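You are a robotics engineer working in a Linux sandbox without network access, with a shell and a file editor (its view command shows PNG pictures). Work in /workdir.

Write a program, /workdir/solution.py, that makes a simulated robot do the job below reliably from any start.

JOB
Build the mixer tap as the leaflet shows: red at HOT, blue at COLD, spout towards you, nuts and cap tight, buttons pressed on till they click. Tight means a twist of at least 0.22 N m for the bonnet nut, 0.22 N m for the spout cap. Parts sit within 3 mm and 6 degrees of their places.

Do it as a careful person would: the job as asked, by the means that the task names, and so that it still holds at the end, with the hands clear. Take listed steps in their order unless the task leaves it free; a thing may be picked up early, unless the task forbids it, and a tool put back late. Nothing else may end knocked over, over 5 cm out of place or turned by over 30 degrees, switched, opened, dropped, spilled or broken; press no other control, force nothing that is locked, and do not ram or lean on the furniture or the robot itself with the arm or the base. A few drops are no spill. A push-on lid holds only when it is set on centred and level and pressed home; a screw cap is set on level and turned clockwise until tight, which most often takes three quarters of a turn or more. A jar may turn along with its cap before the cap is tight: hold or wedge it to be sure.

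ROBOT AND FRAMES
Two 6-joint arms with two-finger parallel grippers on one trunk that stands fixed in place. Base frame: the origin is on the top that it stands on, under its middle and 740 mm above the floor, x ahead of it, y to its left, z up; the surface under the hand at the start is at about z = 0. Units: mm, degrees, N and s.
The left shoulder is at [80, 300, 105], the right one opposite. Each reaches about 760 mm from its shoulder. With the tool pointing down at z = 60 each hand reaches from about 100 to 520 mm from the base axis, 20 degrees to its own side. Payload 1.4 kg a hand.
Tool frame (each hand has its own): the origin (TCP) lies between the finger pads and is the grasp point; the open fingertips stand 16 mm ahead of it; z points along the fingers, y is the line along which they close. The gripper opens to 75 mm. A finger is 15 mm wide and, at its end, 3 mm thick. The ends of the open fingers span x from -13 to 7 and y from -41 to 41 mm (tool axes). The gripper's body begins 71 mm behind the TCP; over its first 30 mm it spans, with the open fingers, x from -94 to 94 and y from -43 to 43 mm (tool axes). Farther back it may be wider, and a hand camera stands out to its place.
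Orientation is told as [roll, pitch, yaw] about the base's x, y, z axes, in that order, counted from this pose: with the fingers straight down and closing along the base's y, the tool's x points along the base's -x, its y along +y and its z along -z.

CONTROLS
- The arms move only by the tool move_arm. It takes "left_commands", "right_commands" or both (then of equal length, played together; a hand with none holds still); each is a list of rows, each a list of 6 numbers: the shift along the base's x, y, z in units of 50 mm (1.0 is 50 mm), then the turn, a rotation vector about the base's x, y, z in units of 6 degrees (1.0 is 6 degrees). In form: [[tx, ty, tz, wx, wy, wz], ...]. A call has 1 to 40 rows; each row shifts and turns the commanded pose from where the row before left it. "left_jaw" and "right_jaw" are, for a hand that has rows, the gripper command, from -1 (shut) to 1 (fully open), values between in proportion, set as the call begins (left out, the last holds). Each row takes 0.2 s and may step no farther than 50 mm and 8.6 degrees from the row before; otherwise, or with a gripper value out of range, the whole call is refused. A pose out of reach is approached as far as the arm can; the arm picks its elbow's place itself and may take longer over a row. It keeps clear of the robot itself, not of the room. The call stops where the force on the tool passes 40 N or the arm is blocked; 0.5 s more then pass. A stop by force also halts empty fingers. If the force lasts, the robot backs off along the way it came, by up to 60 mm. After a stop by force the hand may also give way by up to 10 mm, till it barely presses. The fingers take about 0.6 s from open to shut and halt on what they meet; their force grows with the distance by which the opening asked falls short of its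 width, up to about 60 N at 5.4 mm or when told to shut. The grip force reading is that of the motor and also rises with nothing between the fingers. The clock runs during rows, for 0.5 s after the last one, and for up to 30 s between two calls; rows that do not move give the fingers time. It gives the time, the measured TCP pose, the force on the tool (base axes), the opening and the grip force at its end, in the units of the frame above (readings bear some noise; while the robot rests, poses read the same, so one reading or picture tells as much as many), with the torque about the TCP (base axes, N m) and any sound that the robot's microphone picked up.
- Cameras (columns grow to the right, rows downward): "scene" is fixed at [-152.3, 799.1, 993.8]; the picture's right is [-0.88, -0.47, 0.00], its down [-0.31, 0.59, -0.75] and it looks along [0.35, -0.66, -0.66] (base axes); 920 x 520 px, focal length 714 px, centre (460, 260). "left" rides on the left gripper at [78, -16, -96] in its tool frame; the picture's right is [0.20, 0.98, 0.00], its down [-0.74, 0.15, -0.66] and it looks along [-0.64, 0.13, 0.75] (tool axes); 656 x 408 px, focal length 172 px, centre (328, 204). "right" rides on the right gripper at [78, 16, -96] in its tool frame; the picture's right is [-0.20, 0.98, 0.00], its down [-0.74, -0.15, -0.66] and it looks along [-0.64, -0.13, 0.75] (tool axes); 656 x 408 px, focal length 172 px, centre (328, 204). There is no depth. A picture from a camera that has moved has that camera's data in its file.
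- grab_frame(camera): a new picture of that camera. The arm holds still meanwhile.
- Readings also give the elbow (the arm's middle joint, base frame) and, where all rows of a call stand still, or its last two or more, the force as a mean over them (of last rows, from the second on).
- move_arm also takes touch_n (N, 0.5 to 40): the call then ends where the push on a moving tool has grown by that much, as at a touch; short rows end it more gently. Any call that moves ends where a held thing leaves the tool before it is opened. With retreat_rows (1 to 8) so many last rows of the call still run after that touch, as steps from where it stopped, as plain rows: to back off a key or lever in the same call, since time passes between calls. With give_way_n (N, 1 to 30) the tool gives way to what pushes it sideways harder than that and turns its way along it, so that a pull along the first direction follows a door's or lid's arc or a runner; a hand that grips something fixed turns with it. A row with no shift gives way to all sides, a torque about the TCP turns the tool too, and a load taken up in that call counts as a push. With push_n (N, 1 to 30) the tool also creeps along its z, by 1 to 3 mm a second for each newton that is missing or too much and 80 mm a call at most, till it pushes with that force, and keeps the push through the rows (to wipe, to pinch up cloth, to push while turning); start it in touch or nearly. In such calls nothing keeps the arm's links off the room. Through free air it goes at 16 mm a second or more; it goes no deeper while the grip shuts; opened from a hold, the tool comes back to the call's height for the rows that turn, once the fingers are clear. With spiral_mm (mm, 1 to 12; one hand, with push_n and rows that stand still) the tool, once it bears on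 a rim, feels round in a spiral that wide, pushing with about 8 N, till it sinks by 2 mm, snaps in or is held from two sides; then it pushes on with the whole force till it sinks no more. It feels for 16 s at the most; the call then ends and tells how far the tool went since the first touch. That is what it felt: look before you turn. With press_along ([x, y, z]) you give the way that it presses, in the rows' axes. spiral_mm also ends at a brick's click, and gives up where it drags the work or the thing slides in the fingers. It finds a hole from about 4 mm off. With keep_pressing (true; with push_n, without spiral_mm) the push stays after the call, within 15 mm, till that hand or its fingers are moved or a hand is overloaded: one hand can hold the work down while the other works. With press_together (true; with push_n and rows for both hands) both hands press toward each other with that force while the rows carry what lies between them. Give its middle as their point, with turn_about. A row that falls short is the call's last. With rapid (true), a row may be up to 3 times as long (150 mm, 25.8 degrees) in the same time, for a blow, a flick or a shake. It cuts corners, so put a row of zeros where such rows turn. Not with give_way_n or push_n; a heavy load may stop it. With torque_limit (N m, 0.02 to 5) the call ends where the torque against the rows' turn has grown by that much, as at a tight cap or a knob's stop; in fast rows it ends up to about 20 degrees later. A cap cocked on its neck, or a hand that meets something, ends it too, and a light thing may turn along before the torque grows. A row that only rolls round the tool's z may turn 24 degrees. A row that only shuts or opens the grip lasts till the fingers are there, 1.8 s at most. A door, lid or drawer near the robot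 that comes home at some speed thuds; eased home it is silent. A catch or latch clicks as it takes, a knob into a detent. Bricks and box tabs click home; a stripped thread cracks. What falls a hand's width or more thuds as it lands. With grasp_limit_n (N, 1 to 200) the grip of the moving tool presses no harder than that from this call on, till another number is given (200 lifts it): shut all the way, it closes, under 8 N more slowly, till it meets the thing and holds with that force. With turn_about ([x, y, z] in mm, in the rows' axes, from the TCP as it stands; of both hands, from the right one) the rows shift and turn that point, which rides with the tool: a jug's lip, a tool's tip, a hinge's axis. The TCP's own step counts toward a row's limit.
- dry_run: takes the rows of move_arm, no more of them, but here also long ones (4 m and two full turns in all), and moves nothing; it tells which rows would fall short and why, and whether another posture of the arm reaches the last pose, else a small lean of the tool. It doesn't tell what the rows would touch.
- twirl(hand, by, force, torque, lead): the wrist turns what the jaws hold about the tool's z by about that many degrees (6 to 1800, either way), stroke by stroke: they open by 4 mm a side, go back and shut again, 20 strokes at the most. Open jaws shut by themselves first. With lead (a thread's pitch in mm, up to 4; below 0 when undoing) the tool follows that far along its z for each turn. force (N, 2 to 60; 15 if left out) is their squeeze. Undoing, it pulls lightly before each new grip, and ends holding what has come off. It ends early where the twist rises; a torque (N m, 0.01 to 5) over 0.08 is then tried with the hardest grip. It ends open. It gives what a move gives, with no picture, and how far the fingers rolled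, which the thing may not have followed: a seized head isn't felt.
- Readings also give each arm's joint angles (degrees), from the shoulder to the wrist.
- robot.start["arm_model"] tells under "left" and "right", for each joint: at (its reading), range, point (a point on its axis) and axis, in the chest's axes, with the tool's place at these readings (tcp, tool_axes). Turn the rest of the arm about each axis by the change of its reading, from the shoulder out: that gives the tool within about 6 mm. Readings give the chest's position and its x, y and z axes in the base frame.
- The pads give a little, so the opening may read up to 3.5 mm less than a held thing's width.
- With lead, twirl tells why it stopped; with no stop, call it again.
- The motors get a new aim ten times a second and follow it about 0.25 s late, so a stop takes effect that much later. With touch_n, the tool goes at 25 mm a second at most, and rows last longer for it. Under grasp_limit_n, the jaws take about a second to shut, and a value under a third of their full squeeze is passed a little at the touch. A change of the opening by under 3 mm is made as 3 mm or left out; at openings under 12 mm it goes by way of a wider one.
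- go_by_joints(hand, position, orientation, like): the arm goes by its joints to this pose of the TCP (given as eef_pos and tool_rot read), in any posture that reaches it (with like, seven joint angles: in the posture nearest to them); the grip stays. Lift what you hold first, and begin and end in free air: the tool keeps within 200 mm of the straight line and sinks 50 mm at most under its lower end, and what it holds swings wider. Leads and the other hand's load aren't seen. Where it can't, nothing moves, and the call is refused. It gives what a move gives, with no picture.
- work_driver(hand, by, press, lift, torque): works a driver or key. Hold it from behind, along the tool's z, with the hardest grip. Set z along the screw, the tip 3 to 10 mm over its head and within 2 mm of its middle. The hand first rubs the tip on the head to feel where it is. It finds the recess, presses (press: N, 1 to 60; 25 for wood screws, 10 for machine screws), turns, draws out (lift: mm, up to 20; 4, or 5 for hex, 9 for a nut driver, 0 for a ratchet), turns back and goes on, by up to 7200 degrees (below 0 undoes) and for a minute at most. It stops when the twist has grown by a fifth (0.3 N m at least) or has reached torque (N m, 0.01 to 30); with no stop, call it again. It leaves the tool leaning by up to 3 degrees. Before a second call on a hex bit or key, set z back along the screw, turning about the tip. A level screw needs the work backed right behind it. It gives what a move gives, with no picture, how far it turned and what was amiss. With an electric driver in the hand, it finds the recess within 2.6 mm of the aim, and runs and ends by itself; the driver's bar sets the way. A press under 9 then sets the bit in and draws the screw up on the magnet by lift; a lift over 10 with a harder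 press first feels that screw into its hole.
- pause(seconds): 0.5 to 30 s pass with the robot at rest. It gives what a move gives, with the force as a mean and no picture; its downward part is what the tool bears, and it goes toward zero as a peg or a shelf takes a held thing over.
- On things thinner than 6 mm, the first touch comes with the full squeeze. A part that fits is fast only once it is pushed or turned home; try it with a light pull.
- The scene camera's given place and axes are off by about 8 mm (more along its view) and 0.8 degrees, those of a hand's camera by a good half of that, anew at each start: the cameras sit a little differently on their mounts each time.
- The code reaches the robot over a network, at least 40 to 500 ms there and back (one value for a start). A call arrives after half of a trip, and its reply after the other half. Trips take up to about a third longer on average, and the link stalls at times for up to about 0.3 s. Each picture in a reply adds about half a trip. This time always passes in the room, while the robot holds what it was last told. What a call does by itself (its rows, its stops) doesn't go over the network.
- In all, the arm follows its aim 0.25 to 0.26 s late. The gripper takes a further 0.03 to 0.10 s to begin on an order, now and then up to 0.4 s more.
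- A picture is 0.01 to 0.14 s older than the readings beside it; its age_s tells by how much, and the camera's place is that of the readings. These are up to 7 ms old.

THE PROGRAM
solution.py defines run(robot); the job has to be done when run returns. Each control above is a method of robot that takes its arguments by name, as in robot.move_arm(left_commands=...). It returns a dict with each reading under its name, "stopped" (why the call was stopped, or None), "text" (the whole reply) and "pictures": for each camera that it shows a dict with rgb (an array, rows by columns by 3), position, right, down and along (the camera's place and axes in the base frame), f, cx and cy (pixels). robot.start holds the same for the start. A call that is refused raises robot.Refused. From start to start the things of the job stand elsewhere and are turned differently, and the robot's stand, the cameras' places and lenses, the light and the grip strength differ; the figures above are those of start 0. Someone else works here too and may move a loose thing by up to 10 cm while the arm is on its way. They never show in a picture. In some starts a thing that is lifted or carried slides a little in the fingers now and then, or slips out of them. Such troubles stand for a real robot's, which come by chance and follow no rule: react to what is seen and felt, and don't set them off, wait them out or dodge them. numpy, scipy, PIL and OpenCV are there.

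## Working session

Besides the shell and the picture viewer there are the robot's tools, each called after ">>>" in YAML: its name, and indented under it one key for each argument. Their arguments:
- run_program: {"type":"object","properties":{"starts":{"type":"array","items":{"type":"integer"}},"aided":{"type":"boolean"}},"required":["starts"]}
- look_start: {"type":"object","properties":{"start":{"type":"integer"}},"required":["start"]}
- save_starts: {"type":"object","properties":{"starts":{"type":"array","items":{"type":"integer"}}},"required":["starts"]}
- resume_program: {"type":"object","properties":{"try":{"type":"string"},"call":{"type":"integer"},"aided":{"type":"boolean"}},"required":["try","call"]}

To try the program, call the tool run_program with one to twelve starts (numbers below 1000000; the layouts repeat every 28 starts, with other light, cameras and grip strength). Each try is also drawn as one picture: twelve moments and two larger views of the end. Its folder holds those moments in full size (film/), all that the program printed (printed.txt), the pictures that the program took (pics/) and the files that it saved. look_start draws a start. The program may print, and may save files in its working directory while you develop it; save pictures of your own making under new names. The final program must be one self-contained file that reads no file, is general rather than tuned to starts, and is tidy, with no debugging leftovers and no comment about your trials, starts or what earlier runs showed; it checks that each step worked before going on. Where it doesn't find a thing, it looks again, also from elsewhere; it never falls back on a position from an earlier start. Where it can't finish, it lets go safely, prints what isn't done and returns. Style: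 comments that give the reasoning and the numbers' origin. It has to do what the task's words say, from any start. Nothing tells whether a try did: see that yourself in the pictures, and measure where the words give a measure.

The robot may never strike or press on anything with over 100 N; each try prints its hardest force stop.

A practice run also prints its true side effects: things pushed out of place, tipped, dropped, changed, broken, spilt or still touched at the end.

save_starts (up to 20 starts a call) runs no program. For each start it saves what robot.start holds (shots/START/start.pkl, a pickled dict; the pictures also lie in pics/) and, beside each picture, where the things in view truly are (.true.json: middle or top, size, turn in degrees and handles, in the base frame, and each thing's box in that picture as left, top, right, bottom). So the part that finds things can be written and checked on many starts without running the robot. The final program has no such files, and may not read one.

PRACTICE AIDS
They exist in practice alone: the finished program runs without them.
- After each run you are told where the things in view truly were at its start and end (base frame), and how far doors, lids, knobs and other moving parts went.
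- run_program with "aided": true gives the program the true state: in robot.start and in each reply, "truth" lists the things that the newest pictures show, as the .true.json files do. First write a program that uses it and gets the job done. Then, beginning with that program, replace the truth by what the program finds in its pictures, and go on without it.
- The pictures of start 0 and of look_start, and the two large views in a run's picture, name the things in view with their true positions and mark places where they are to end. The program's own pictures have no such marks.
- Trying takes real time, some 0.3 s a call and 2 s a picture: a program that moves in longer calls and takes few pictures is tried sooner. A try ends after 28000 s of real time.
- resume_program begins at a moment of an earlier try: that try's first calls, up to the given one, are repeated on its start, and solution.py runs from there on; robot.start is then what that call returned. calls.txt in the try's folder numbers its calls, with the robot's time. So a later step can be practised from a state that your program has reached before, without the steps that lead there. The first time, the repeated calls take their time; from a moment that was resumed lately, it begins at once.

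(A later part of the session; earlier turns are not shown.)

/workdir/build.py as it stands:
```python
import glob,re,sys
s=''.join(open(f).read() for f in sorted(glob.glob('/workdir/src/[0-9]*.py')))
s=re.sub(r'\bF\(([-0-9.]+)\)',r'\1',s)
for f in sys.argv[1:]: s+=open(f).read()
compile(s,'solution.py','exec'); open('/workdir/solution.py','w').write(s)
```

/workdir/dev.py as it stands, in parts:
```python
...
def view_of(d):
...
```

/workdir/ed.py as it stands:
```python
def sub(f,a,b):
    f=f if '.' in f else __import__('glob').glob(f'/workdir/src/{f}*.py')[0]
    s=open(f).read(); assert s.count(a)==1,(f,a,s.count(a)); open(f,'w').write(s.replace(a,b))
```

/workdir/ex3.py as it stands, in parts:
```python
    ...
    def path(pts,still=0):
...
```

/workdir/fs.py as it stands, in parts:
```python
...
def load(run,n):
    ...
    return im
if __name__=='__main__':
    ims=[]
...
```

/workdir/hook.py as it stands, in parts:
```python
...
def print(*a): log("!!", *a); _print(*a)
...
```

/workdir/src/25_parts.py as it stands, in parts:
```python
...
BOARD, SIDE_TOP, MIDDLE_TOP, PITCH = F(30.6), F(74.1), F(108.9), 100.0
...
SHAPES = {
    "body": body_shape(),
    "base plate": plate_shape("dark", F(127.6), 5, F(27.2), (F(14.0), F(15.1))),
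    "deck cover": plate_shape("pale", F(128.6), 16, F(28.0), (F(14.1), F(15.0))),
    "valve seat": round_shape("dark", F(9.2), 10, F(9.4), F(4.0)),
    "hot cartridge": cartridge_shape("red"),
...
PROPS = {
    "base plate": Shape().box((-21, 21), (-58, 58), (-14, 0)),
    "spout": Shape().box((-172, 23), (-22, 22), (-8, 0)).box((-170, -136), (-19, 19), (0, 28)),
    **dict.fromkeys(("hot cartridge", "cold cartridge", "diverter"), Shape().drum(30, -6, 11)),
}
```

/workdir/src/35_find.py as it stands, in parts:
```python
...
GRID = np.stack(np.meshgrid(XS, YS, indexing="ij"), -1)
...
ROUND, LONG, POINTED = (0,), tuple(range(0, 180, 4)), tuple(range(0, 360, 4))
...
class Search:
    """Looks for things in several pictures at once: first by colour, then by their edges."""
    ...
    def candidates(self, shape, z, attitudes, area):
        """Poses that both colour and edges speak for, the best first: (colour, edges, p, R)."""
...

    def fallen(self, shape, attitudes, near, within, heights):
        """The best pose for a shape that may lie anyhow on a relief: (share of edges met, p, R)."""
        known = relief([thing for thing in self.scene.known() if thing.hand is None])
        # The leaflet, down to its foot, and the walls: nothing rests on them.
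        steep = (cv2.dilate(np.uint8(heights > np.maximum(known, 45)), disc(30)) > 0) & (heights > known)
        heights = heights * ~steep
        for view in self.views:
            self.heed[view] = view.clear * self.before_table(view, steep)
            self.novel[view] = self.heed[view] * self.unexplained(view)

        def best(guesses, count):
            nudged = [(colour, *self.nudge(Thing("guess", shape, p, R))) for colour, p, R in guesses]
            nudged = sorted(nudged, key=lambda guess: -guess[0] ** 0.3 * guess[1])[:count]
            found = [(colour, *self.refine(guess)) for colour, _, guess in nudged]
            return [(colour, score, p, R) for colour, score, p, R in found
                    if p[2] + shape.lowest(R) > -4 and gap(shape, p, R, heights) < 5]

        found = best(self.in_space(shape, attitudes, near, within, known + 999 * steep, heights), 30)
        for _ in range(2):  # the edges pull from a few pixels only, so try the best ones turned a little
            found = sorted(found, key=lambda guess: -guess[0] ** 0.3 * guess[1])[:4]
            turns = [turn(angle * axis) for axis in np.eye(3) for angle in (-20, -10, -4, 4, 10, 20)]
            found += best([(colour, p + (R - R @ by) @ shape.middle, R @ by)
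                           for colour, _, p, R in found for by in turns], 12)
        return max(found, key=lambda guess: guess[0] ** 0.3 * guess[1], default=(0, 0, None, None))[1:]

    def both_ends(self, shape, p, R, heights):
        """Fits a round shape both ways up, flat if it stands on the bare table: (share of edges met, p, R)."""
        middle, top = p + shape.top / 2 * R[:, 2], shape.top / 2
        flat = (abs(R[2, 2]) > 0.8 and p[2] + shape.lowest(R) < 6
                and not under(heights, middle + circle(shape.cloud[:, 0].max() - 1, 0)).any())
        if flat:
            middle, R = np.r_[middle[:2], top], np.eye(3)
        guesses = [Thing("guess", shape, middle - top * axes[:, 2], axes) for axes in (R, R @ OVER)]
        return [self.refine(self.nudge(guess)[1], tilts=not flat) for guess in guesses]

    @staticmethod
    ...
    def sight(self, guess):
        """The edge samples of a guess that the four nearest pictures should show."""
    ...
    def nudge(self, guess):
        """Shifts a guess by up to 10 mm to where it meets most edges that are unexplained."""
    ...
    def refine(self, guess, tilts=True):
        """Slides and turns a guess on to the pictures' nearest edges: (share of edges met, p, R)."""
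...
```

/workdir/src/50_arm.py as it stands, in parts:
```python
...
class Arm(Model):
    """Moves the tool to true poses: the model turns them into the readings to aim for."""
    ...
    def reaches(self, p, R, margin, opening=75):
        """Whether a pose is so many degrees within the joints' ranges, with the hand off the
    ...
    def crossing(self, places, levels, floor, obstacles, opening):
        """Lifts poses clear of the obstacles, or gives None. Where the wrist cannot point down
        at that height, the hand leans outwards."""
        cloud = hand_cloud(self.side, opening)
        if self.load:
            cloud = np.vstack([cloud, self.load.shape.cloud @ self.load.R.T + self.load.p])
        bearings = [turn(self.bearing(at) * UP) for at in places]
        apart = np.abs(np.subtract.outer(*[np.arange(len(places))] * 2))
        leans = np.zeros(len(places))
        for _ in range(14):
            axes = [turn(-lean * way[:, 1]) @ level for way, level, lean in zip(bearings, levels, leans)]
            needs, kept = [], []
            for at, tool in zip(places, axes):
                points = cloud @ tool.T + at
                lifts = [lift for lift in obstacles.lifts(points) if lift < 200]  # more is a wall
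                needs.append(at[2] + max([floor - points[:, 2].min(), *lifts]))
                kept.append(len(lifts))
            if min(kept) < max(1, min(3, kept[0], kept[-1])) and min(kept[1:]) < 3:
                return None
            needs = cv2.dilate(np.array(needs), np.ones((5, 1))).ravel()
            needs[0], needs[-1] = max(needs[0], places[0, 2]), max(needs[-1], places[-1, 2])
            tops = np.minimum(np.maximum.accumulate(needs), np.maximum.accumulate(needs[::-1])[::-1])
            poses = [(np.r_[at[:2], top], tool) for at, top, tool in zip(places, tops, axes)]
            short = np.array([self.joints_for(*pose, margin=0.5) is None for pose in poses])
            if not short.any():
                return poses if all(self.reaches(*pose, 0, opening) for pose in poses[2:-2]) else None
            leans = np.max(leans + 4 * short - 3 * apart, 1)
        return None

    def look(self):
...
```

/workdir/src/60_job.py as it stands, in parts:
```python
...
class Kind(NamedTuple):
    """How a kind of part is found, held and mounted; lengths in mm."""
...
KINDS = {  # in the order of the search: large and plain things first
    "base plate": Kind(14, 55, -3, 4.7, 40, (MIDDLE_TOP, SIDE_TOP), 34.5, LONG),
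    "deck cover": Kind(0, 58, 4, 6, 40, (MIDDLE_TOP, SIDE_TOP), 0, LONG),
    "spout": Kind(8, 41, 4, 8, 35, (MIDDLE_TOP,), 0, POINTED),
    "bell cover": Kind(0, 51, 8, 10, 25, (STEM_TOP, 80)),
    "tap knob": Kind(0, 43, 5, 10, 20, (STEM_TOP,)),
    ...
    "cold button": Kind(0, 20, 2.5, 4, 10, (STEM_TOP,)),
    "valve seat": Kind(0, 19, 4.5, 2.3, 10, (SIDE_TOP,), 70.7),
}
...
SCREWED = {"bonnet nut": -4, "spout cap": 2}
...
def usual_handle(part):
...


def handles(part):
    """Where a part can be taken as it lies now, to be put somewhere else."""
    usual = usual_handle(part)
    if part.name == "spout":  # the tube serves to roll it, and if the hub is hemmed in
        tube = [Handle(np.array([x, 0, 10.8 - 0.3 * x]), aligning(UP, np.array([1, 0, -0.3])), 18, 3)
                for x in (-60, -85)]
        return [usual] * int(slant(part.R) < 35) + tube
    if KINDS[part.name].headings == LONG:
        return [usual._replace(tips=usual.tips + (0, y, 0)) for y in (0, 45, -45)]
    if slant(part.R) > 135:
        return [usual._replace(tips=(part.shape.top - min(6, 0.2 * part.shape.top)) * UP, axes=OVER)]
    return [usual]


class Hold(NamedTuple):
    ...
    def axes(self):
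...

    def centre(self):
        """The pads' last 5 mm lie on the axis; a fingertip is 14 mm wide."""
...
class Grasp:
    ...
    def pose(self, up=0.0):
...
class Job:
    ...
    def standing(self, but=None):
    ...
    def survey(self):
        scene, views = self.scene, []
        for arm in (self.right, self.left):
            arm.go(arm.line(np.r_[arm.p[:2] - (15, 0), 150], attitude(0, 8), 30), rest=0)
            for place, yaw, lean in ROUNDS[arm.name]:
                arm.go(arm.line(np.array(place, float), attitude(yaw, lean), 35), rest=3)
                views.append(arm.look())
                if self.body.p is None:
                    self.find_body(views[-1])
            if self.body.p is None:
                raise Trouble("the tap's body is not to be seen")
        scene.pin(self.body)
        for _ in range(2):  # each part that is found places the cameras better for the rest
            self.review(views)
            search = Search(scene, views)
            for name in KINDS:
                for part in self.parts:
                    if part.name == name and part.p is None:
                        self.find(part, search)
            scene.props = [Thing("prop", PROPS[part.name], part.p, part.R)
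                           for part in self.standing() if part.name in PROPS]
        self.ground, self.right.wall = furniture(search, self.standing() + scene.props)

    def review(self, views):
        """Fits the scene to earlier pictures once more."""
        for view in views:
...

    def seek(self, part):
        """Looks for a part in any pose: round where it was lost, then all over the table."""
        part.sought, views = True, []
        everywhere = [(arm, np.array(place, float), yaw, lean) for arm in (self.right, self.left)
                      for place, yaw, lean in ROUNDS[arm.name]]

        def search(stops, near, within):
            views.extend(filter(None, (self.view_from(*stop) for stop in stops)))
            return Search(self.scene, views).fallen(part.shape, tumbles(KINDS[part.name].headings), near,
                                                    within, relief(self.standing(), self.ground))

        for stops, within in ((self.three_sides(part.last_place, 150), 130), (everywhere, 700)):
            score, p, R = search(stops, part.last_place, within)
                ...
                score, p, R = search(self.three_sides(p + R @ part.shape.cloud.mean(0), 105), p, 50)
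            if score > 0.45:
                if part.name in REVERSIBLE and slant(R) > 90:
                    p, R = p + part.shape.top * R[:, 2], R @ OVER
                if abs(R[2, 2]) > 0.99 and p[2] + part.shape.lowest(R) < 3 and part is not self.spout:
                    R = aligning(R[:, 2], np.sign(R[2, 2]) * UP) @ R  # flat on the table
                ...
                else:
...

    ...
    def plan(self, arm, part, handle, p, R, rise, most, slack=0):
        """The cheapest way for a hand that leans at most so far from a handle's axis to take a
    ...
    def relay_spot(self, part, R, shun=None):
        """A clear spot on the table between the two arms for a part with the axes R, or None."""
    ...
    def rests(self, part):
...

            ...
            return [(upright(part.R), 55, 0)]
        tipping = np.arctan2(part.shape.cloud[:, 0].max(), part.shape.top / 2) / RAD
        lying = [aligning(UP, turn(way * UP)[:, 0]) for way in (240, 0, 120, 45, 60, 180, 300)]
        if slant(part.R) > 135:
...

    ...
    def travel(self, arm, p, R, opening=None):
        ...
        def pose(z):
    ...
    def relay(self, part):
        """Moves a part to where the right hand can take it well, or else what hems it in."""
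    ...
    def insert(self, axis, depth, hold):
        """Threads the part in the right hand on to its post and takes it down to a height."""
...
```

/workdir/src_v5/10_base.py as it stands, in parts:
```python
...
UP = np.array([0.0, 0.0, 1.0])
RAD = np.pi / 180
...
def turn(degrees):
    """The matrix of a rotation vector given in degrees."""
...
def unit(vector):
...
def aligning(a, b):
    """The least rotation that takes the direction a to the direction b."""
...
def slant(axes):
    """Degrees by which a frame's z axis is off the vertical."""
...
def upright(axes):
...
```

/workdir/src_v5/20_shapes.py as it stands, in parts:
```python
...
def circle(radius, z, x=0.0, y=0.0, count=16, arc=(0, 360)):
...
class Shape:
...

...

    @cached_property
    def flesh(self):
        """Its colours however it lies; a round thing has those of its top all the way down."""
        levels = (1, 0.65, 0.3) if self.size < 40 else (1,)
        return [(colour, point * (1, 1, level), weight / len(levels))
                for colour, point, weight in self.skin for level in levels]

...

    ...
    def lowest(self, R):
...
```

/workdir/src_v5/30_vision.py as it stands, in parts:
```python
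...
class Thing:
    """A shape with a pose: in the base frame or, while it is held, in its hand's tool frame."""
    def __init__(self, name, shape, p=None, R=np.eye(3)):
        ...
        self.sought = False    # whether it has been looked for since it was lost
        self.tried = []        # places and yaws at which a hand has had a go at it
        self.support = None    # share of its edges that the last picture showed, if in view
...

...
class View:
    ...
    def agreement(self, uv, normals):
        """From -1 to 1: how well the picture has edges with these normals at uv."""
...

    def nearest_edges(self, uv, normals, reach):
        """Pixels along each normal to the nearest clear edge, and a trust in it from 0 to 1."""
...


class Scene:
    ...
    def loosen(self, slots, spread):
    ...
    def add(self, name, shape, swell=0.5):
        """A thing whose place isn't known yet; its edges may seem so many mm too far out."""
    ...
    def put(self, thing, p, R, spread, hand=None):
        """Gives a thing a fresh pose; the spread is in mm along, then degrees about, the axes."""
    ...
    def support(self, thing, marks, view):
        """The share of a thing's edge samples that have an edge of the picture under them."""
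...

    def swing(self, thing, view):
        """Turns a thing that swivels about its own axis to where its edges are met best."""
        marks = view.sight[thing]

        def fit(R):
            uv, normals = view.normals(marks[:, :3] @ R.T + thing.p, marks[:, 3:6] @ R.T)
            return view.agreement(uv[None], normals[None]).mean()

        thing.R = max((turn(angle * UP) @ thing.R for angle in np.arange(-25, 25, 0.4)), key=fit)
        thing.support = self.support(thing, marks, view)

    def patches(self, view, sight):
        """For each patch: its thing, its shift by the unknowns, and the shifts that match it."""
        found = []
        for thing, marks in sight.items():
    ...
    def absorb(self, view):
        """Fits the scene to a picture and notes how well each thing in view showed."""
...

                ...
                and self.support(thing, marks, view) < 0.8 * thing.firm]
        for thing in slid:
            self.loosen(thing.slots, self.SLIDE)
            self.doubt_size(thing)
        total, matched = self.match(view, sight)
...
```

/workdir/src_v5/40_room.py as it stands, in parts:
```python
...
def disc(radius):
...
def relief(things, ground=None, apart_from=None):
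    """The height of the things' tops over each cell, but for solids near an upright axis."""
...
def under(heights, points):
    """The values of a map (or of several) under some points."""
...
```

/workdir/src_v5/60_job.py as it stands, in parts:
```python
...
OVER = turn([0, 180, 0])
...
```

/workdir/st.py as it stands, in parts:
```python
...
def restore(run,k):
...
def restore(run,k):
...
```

```bash
cd /workdir && python3 - <<'EOF'
from ed import sub
# --- fallen: both ends
sub('35','''        return max(found, key=lambda guess: guess[0] ** 0.3 * guess[1], default=(0, 0, None, None))[1:]

    def both_ends(self, shape, p, R, heights):
        """Fits a round shape both ways up, flat if it stands on the bare table: (share of edges met, p, R)."""
        middle, top = p + shape.top / 2 * R[:, 2], shape.top / 2
        flat = (abs(R[2, 2]) > 0.8 and p[2] + shape.lowest(R) < 6
                and not under(heights, middle + circle(shape.cloud[:, 0].max() - 1, 0)).any())
        if flat:
            middle, R = np.r_[middle[:2], top], np.eye(3)
        guesses = [Thing("guess", shape, middle - top * axes[:, 2], axes) for axes in (R, R @ OVER)]
        return [self.refine(self.nudge(guess)[1], tilts=not flat) for guess in guesses]
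''','''        _, score, p, R = max(found, key=lambda guess: guess[0] ** 0.3 * guess[1], default=(0, 0, None, None))
        return self.either_end(shape, p, R, heights) if score > 0.4 and shape.round else (score, p, R)

    def either_end(self, shape, p, R, heights):
        """Fits a round shape both ways up and gives the better: (share of edges met, p, R).

        On the bare table it cannot stand tilted, and the wrong way up it would seem to float."""
        middle, half = p + shape.top / 2 * R[:, 2], shape.top / 2
        flat = (abs(R[2, 2]) > 0.8 and p[2] + shape.lowest(R) < 8
                and not under(heights, middle + circle(shape.cloud[:, 0].max() - 1, 0)).any())
        if flat:
            middle, R = np.r_[middle[:2], half], np.eye(3)
        guesses = [Thing("guess", shape, middle - half * axes[:, 2], axes) for axes in (R, R @ OVER)]
        found = [self.refine(self.nudge(guess)[1] if flat else guess, tilts=not flat) for guess in guesses]
        return max(found, key=lambda fit: fit[0] / (1 + flat * ((fit[1][2] + shape.lowest(fit[2])) / 6) ** 2))
''')
sub('20','levels = (1, 0.65, 0.3) if self.size < 40 else (1,)','levels = (1, 0.65, 0.3) if self.round else (1,)')
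sub('20','''    @cached_property
    def cloud(self):''','''    @cached_property
    def round(self):
        return self.size < 40  # all but the plates and the spout

    @cached_property
    def cloud(self):''')
# --- thing
sub('30','''        self.tried = []  ''','''        self.missed = False    # whether it has been missed in passing when it had not moved
        self.tried = []  ''')
sub('30','''    def swing(self, thing, view):
        """Turns a thing that swivels about its own axis to where its edges are met best."""
        marks = view.sight[thing]

        def fit(R):
            uv, normals = view.normals(marks[:, :3] @ R.T + thing.p, marks[:, 3:6] @ R.T)
            return view.agreement(uv[None], normals[None]).mean()

        thing.R = max((turn(angle * UP) @ thing.R for angle in np.arange(-25, 25, 0.4)), key=fit)
        thing.support = self.support(thing, marks, view)
''','''    def swing(self, thing, view):
        """Turns a thing that swivels about its own axis to where its edges are met best."""
        marks, turns = view.sight[thing], [turn(angle * UP) @ thing.R for angle in np.arange(-25, 25, 0.4)]
        thing.R = max(turns, key=lambda R: view.fit(marks, thing.p, R))
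        thing.support = self.support(thing, marks, view)

    @staticmethod
    def sink(thing, marks, view):
        """Follows a held thing that has plainly slid down the pads, farther than the filter reaches."""
        (p, R), down = thing.pose(), unit(-view.hand.R[2] * (1, 0, 1))
        fits = [view.fit(marks, p + depth * view.hand.R @ down, R) for depth in np.arange(0, 20, 0.5)]
        if max(fits) > max(0.3, 0.1 + max(fits[:8])):
            thing.p = thing.p + 0.5 * np.argmax(fits) * down
''')
sub('30','''    def nearest_edges(self, uv, normals, reach):''','''    def fit(self, marks, p, R):
        """The mean agreement of edge samples whose frame has the pose p, R."""
        uv, normals = self.normals(marks[:, :3] @ R.T + p, marks[:, 3:6] @ R.T)
        return self.agreement(uv[None], normals[None]).mean()

    def nearest_edges(self, uv, normals, reach):''')
sub('30','''        for thing in slid:
            self.loosen(thing.slots, self.SLIDE)''','''        for thing in slid:
            self.sink(thing, sight[thing], view)
            self.loosen(thing.slots, self.SLIDE)''')
# --- route
sub('50','''            cloud = np.vstack([cloud, self.load.shape.cloud @ self.load.R.T + self.load.p])''','''            load = self.load.shape.cloud @ self.load.R.T + self.load.p
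            cloud = np.vstack([cloud, load, load + (0, 0, 6)])  # it may slide down''')
# --- job
sub('60','"valve seat": Kind(0, 19, 4.5, 2.3, 10, (SIDE_TOP,), 70.7),','"valve seat": Kind(0, 19, 5, 1.8, 10, (SIDE_TOP,), 70.2),')
sub('60','''            scene.props = [Thing("prop", PROPS[part.name], part.p, part.R)
                           for part in self.standing() if part.name in PROPS]
        self.ground''','''            scene.props = [Thing("prop", PROPS[part.name], part.p, part.R)
                           for part in self.standing() if part.name in PROPS]
        for part in self.parts:
            if part.p is None:
                self.glimpse(part, views)
        self.ground''')
sub('60','''    def seek(self, part):''','''    def glimpse(self, part, views):
        """Looks for a part that stands on the table in each picture by itself, and tells whether it
        is there: far from the known things the cameras are placed too badly to agree."""
        kind = KINDS[part.name]
        if kind.stands or kind.headings != ROUND:
            return False
        free = cv2.dilate(relief(self.standing() + self.scene.props), disc(20)) == 0
        for place, _ in part.tried:  # a hand has been there in vain
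            free &= np.linalg.norm(GRID - place[:2], axis=2) > 30
        found = [guess for view in views
                 for guess in Search(self.scene, [view]).candidates(part.shape, 0, [np.eye(3)], free)
                 if guess[0] > 0.6 and guess[1] > 0.48]
        if found:
            self.scene.put(part, *max(found, key=lambda guess: guess[0] * guess[1] ** 2)[2:], (10, 10, 0.2, 0, 0, 1))
            self.review(sorted(views, key=lambda view: np.linalg.norm(view.eye - part.p)))
        return bool(found)

    def seek(self, part):''')
sub('60','''            if score > 0.45:
                if part.name''','''            if score < 0.55 and self.glimpse(part, views):
                return
            if score > 0.45:
                if part.name''')
sub('60','''                if abs(R[2, 2]) > 0.99 and p[2] + part.shape.lowest(R) < 3 and part is not self.spout:''','''                if abs(R[2, 2]) > 0.99 and p[2] + part.shape.lowest(R) < 3.5 + 5 * (abs(R[2, 2]) == 1) and part is not self.spout:''')
EOF
grep -n "def seek" -A 34 src/60_job.py | tail -22
```

```text
240-            if 0.3 < score < 0.7:  # clutter scores up to 0.45, a clear view of the part over 0.7
241-                score, p, R = search(self.three_sides(p + R @ part.shape.cloud.mean(0), 105), p, 50)
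242-            if score < 0.55 and self.glimpse(part, views):
243-                return
244-            if score > 0.45:
245-                if part.name in REVERSIBLE and slant(R) > 90:
246-                    p, R = p + part.shape.top * R[:, 2], R @ OVER
247-                if abs(R[2, 2]) > 0.99 and p[2] + part.shape.lowest(R) < 3.5 + 5 * (abs(R[2, 2]) == 1) and part is not self.spout:
248-                    R = aligning(R[:, 2], np.sign(R[2, 2]) * UP) @ R  # flat on the table
249-                    self.scene.put(part, np.r_[p[:2], -part.shape.lowest(R)], R, (2, 2, 0.2, 0, 0, 1))
250-                else:
251-                    self.scene.put(part, p, R, (1.5, 1.5, 1.5, 4, 4, 4))
252-                return self.review(views)
253-
254-    def three_sides(self, near, height):
255-        """Viewpoints round a place, for the nearer hand."""
256-        arm = self.right if near[1] < 30 else self.left
257-        base = arm.chain.points[0] * (1, 1, 0)
258-        out = (near - base) * (1, 1, 0)
259-        above = base + np.clip(np.linalg.norm(out) - 20, 170, 460) * unit(out) + height * UP
260-        return [(arm, above, arm.bearing(near) + yaw, 5) for yaw in (70, 0, -70)]
261-
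```

```bash
cd /workdir && python3 - <<'EOF'
from ed import sub
sub('35','''        return max(found, key=lambda fit: fit[0] / (1 + flat * ((fit[1][2] + shape.lowest(fit[2])) / 6) ** 2))
''','''        floats = [flat * (p[2] + shape.lowest(R)) for _, p, R in found]
        best = np.argmax([fit[0] / (1 + (height / 6) ** 2) for fit, height in zip(found, floats)])
        return found[best][0], found[best][1] - floats[best] * UP, found[best][2]
''')
sub('60','''< 3.5 + 5 * (abs(R[2, 2]) == 1) and''','''< 3 and''')
sub('60','''                return self.review(views)

''','''                part.missed = np.linalg.norm(p - part.last_place) < 8
                return self.review(views)

''')
sub('60','''        free = cv2.dilate(relief(self.standing() + self.scene.props), disc(20)) == 0
''','''        free = cv2.dilate(relief(self.standing() + self.scene.props, self.ground), disc(20)) == 0
''')
sub('60','if guess[0] > 0.6 and guess[1] > 0.48]','if guess[0] > 0.55 and guess[1] > 0.48]')
sub('60','''                if thing.loose and thing.hand is None and thing.support < 0.27
''','''                if thing.loose and not thing.missed and thing.hand is None and thing.support < 0.27
''')
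sub('60','''        kind, clicks = KINDS[part.name], arm.clicks

        def pose(z):''','''        kind, clicks = KINDS[part.name], arm.clicks

        def pose(z):''')
sub('60','''        self.travel(arm, *pose(kind.gates[0] + 9))
        arm.look()
        for gate, end in zip(kind.gates, [gate + 4 for gate in kind.gates[1:]] + [depth]):
            # Where something bears the part at the end, aim past it: the arm gives by 3 N a mm.
            beyond = 4 * (end == depth and (depth != kind.lowest or part.name in SCREWED))
''','''        # The first look is from high enough for a part that has slid down on the way.
        self.travel(arm, *pose(kind.gates[0] + (17 if arm.reaches(*pose(kind.gates[0] + 17), 1) else 9)))
        arm.look()
        borne = home > kind.lowest or part.name in SCREWED
        higher = (((0, 0, 11) - part.p) @ part.R - hold.centre())[2]  # than the fingers were to hold it
        depth = max(home, kind.lowest - (not borne) * higher)
        for gate, end in zip(kind.gates, [gate + 4 for gate in kind.gates[1:]] + [depth]):
            # Where something bears the part at the end, aim past it: the arm gives by 3 N a mm.
            beyond = 4 * (end == depth and borne)
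''')
sub('60','def insert(self, axis, depth, hold):\n        """Threads the part in the right hand on to its post and takes it down to a height."""','def insert(self, axis, home, hold):\n        """Threads the part in the right hand on to its post and takes it as far down as it can."""')
sub('60','self.insert(axis, depth, plan.put)','self.insert(axis, home, plan.put)')
sub('60','''            return [(R, 60, 0.45 * (90 - tipping)) for R in lying] + [(OVER, 55, 0)]''','''            return [(R, 60, 0.2 * (90 - tipping)) for R in lying] + [(OVER, 55, 0)]''')
EOF
python3 - <<'EOF'
import os; os.chdir('/workdir')
from dev import *
for k,s in SHAPES.items():
    if s.round: print(k, round(90-np.arctan2(s.cloud[:,0].max(), s.top/2)/RAD), round(s.size))
EOF
cat t18.py | head -40
```

```text
valve seat 29 9
hot cartridge 74 24
cold cartridge 74 24
bonnet nut 19 18
bell cover 29 27
tap knob 29 21
hot button 31 10
cold button 31 10
diverter 63 16
bearing ring 11 18
spout 57 37
spout cap 26 20
# can a toppled part be righted? per heading of its top
from st import *
import sys
np.set_printoptions(suppress=True,precision=0,linewidth=220)
run,k=sys.argv[1],int(sys.argv[2])
class Done(Exception): pass
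for name in sys.argv[3].split(','):
  for at in [(240,0),(200,-150),(430,-100),(350,100),(220,-330)][:int(sys.argv[4])]:
    res=[]
    for hd in range(0,360,45):
        j=restore(run,k); part=[p for p in j.parts if p.name==name][0]; part.loose=True
        for o in j.parts:
            if o.loose and o is not part and o.p is not None and np.linalg.norm(o.p[:2]-at)<60: o.p=None
        part.R=aligning(UP,np.array([np.cos(hd*RAD),np.sin(hd*RAD),0])); part.p=np.r_[at,-part.shape.lowest(part.R)]
        t=time.time(); out=''
        def take(arm,part,lean,yaw):
            global out; out+=f'{arm.name[0]}{lean}'
        def set_down(arm,p,R,yaw,lean,tilt=0):
            global out; part.p,part.R=p,R; out+='U' if slant(R)<5 else 'L'
        j.take,j.set_down=take,set_down
        try:
            for _ in range(2):
                if slant(part.R)>5: j.relay(part)
        except Trouble: out+='X'
        res.append(f'{out}({time.time()-t:.0f}s)')
    print(name,at,*res,flush=True)
```

```bash
cd /workdir && python3 - <<'EOF'
from ed import sub
sub('20','return self.size < 40  # all','return self.size < 32  # all')
sub('60','''            return [(R, 60, 0.2 * (90 - tipping)) for R in lying] + [(OVER, 55, 0)]
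        return [(upright(part.R), 75, 0.45 * tipping)]''','''            return [(R, 60, 4) for R in lying] + [(OVER, 55, 0)]
        tipping = np.arctan2(part.shape.cloud[:, 0].max(), part.shape.top / 2) / RAD
        return [(upright(part.R), 75, 0.45 * tipping)]''')
sub('60','''        tipping = np.arctan2(part.shape.cloud[:, 0].max(), part.shape.top / 2) / RAD
        lying =''','''        lying =''')
EOF
cat > t18.py <<'EOF'
# can a toppled / inverted part be righted? t18.py RUN k names nplaces
from st import *
import sys
np.set_printoptions(suppress=True,precision=0,linewidth=220)
run,k=sys.argv[1],int(sys.argv[2])
for name in sys.argv[3].split(','):
  for at in [(240,0),(200,-150),(430,-100),(350,100),(220,-330),(400,-400)][:int(sys.argv[4])]:
    res=[]; t=time.time()
    for hd in [None,0,90,180,270]:
        j=restore(run,k); part=[p for p in j.parts if p.name==name][0]; part.loose=True; part.tried=[]
        for o in j.parts:
            if o.loose and o is not part and o.p is not None and np.linalg.norm(o.p[:2]-at)<60: o.p=None
        part.R=OVER if hd is None else aligning(UP,np.array([np.cos(hd*RAD),np.sin(hd*RAD),0])); part.p=np.r_[at,-part.shape.lowest(part.R)]
        out=''; cur=[None]
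        def take(arm,part,hold):
            global out; out+=f'{arm.name[0]}{hold.lean}'+('' if part.name==name else '*'); cur[0]=part
        def set_down(arm,p,R,hold,tilt=0):
            global out; cur[0].p,cur[0].R=p,R; out+='U' if slant(R)<5 else 'L' if slant(R)<130 else 'I'
        j.take,j.set_down,j.seek=take,set_down,lambda p:None; part.lose=lambda:None
        try:
            for _ in range(4):
                if slant(part.R)>5: j.relay(part)
        except Trouble: out+='X'
        res.append(out)
    print(name,at,*res,f'{time.time()-t:.0f}s',flush=True)
EOF
export OMP_NUM_THREADS=1; (timeout 560 python3 t18.py 019_start119 12 "hot button,spout cap" 6 > /tmp/a.txt &  timeout 560 python3 t18.py 019_start119 6 "bonnet nut,bell cover" 5 > /tmp/b.txt; wait); cat /tmp/a.txt /tmp/b.txt
```

```text
hot button (240, 0) r0Ir0Ir0Ir0I l70U l-50U l-50U r-55U 31s
hot button (200, -150) r0Ir0Ir0Ir0I l100Lr-50U r65U r-50U r-55U 36s
hot button (430, -100) r0Ir0Ir0Ir0I r90Ll70U l-50U r-95Lr-50U r-50U 46s
hot button (350, 100) X l95Lr-50U X r-90Lr-50U X 17s
hot button (220, -330) r0Ir0Ir0Ir0I r90Ll70U r-55U r0*Ur0*UX r-65U 78s
hot button (400, -400) r15Ir0Ir0Ir0I r90Ll70U r-45U r-60U r-100Lr-50U 37s
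spout cap (240, 0) l-40Lr-45U l70U l-45U r-45U r-50U 4s
spout cap (200, -150) l-40Lr-45U l105Lr-45U r55U r-45U r-50U 7s
spout cap (430, -100) r-40Ll70U r90Ll70U l-45U r-95Lr-45U r-45U 11s
spout cap (350, 100) X l75U l-65U r-45U l70U 9s
spout cap (220, -330) r-40Ll70U r95Ll70U r70U r0*UX r-65U 37s
spout cap (400, -400) r-40Ll70U r90Ll70U r-45U r-45U r-100Lr-45U 11s
bonnet nut (240, 0) l-40Lr-45U l75U r75U r-45U r-55U 4s
bonnet nut (200, -150) l-40Lr-45U l-70U r55U r-45U r-50U 5s
bonnet nut (430, -100) r-35Ll75U l95Lr-45U l-45U r-70U r-60U 9s
bonnet nut (350, 100) X l75U l-65U l-55U r-60U 8s
bonnet nut (220, -330) r-35Ll75U r95Ll75U r70U r-95Lr-45U r-70U 16s
bell cover (240, 0) l-40Lr-40U l75U l-40U r-40U r-60U 4s
bell cover (200, -150) r-35Lr75U l-70U r60U r-40U r-45U 7s
bell cover (430, -100) r-35Lr75U l100Lr-40U l-40U r-65U r-55U 9s
bell cover (350, 100) l-30Lr75U r75U l-50U r-40U l75U 8s
bell cover (220, -330) r-35Lr75U r100Lr75U r75U r-95Lr-40U r-70U 17s
```

```bash
cd /workdir && python3 - <<'EOF'
from ed import sub
sub('60','''        if slant(part.R) > 135:
            return [(R, 60, 4) for R in lying] + [(OVER, 55, 0)]
        tipping = np.arctan2(part.shape.cloud[:, 0].max(), part.shape.top / 2) / RAD
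''','''        radius = part.shape.cloud[:, 0].max()
        if slant(part.R) > 135:  # on its side it rocks back if its middle leans by some 2 mm
            return [(R, 60, 1.1 / radius / RAD) for R in lying] + [(OVER, 55, 0)]
        tipping = np.arctan2(radius, part.shape.top / 2) / RAD
''')
EOF
export OMP_NUM_THREADS=1; (timeout 300 python3 t18.py 019_start119 12 "hot button" 3 > /tmp/a.txt &  timeout 300 python3 t18.py 019_start119 6 "spout cap,bonnet nut,bell cover" 2 > /tmp/b.txt; wait); cat /tmp/a.txt /tmp/b.txt; python3 build.py hook.py; (python3 smoke.py 019_start138 | tail -12 | cut -c1-150)
```

```text
hot button (240, 0) l45Ll70U l70U l-50U l-50U r-55U 7s
hot button (200, -150) l45Ll70U l100Lr-50U r65U r-50U r-55U 11s
hot button (430, -100) l45Ll70U r90Ll70U l-50U r-95Lr-50U r-50U 15s
spout cap (240, 0) l-40Lr-45U l70U l-45U r-45U r-50U 4s
spout cap (200, -150) l-40Lr-45U l100Lr-45U r55U r-45U r-50U 7s
bonnet nut (240, 0) l-40Ll75U l75U r75U r-45U r-55U 5s
bonnet nut (200, -150) r-40Ll75U l-70U r55U r-45U r-50U 7s
bell cover (240, 0) l-40Lr-40U l75U l-40U r-40U r-60U 5s
bell cover (200, -150) r-40Lr75U l-70U r60U r-40U r-45U 7s
  PLAN right hot cartridge [239.6  -1.    0. ] -> [336.2 -91.6  47.5] cost 9 tips [ 0.  0. 34.] take 80 0 put 75 0.0 tilt 0 0.1s
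== cold cartridge -100.0 step 5 call 247 real 29s
Traceback (most recent call last):
  File "/workdir/solution.py", line 2298, in build
  File "/workdir/solution.py", line 2221, in build
  File "/workdir/solution.py", line 2323, in do
  File "/workdir/solution.py", line 2208, in do
!! Giving up: the cold cartridge is nowhere to be seen.
!! Not done: cold cartridge, bonnet nut, bonnet nut, bell cover, bell cover, tap knob, tap knob, hot button, cold button, diverter, bearing ring, spou
END real 37s [('base plate', array([ 0. , -0. , 30.6])), ('deck cover', array([ 0. , -0. , 35.2])), ('valve seat', array([  0., 100.,  38.])), ('valve
Giving up: the cold cartridge is nowhere to be seen.
Not done: cold cartridge, bonnet nut, bonnet nut, bell cover, bell cover, tap knob, tap knob, hot button, cold button, diverter, bearing ring, spout, 
```

```bash
cd /workdir && cat > sv.py <<'EOF'
# sv.py run ... : replays a recorded survey with the present code; compares with where the parts were when taken
from st import *
import sys,re
np.set_printoptions(suppress=True,precision=0,linewidth=220)
def replay(run):
    s=pickle.load(open(f'runs/{run}/state0.pkl','rb'))
    class R: start=s['start']
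    j=Job(R); n=[0]
    def look(self):
        n[0]+=1; d=pickle.load(open(f'runs/{run}/ov/{n[0]}.pkl','rb')); v=view_of(d); v.hand,v.q,v.opening=self,d['q'],d['opening']; j.scene.absorb(v); return v
    Arm.look=look; Arm.go=lambda *a,**k:None
    j.survey(); return j
if __name__=='__main__':
  for run in sys.argv[1:]:
    t=time.time(); j=replay(run); o=restore(run,0)
    print(run,[(p.name,p.p,q.p) for p,q in zip(j.parts,o.parts) if p.p is None or q.p is None or np.linalg.norm(p.p-q.p)>3],f'{time.time()-t:.0f}s',flush=True)
EOF
export OMP_NUM_THREADS=1; (python3 sv.py 019_start138 019_start116 019_start119 > /tmp/a.txt &  python3 sv.py 019_start118 019_start125 019_start112 > /tmp/b.txt; wait); cat /tmp/a.txt /tmp/b.txt;  (python3 smoke.py 019_start119 | tail -4 | cut -c1-150)
```

```text
019_start138 [('hot cartridge', array([222., 178.,   6.]), array([219., 177.,   6.])), ('tap knob', array([631., 127.,   0.]), None)] 12s
019_start116 [('tap knob', array([577., 153.,   0.]), None)] 10s
019_start119 [] 8s
019_start118 [('tap knob', array([599., 106.,   0.]), None)] 11s
019_start125 [('tap knob', array([514., 222.,   0.]), None)] 10s
019_start112 [] 8s
  PLAN right spout cap [ 154.  -348.3   -0. ] -> [ 319.7 -188.4  105.9] cost 10 tips [0. 0. 3.] take 295 0 put 15 0.0 tilt 0 0.2s
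!! The tap is built.
END real 58s [('base plate', array([ 0. ,  0. , 30.6])), ('deck cover', array([ 0. ,  0. , 35.2])), ('valve seat', array([  0., 100.,  38.])), ('valve
The tap is built.
```

```bash
cd /workdir && python3 - <<'EOF'
import json,glob
for l in range(28):
    K=set()
    for f in glob.glob(f'/workdir/shots/{l}/pics/*.true.json'):
        d=json.load(open(f)); d=d['things'] if isinstance(d,dict) and 'things' in d else d
        for t in d:
            if 'knob' in t['name'] and 'tap' in t['name']: K.add(tuple(round(x) for x in t['middle'][:2]))
    print(l,max(K) if K else None,end='; ')
EOF
cat > /tmp/f.py <<'EOF'
import sys; sys.path.insert(0,'/workdir')
import sv
j=sv.replay('019_start138')
part=max((p for p in j.parts if p.name=='tap knob'),key=lambda p:p.p[0])
for x in (631,622,615):
    part.p[0]=x
    R=sv.np.eye(3); spot=j.relay_spot(part,R)
    j.left.allowed=lambda *a:True
    pl=j.plan(j.left,part,sv.usual_handle(part),spot,R,15,55,0); print(x,pl and (round(pl.cost),pl.take.yaw,pl.take.lean))
EOF
python3 /tmp/f.py
```

```text
631 (46, 295, 45)
622 (38, 300, 45)
615 (34, 295, 45)Traceback (most recent call last):
  File "<stdin>", line 7, in <module>
KeyError: 'middle'
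```

```bash
cd /workdir
ls drop.json 2>/dev/null; rm -rf src_v6; cp -r src src_v6; df -h /workdir | tail -1
```

```text
/dev/vda        252G   20G   62G  24% /
```

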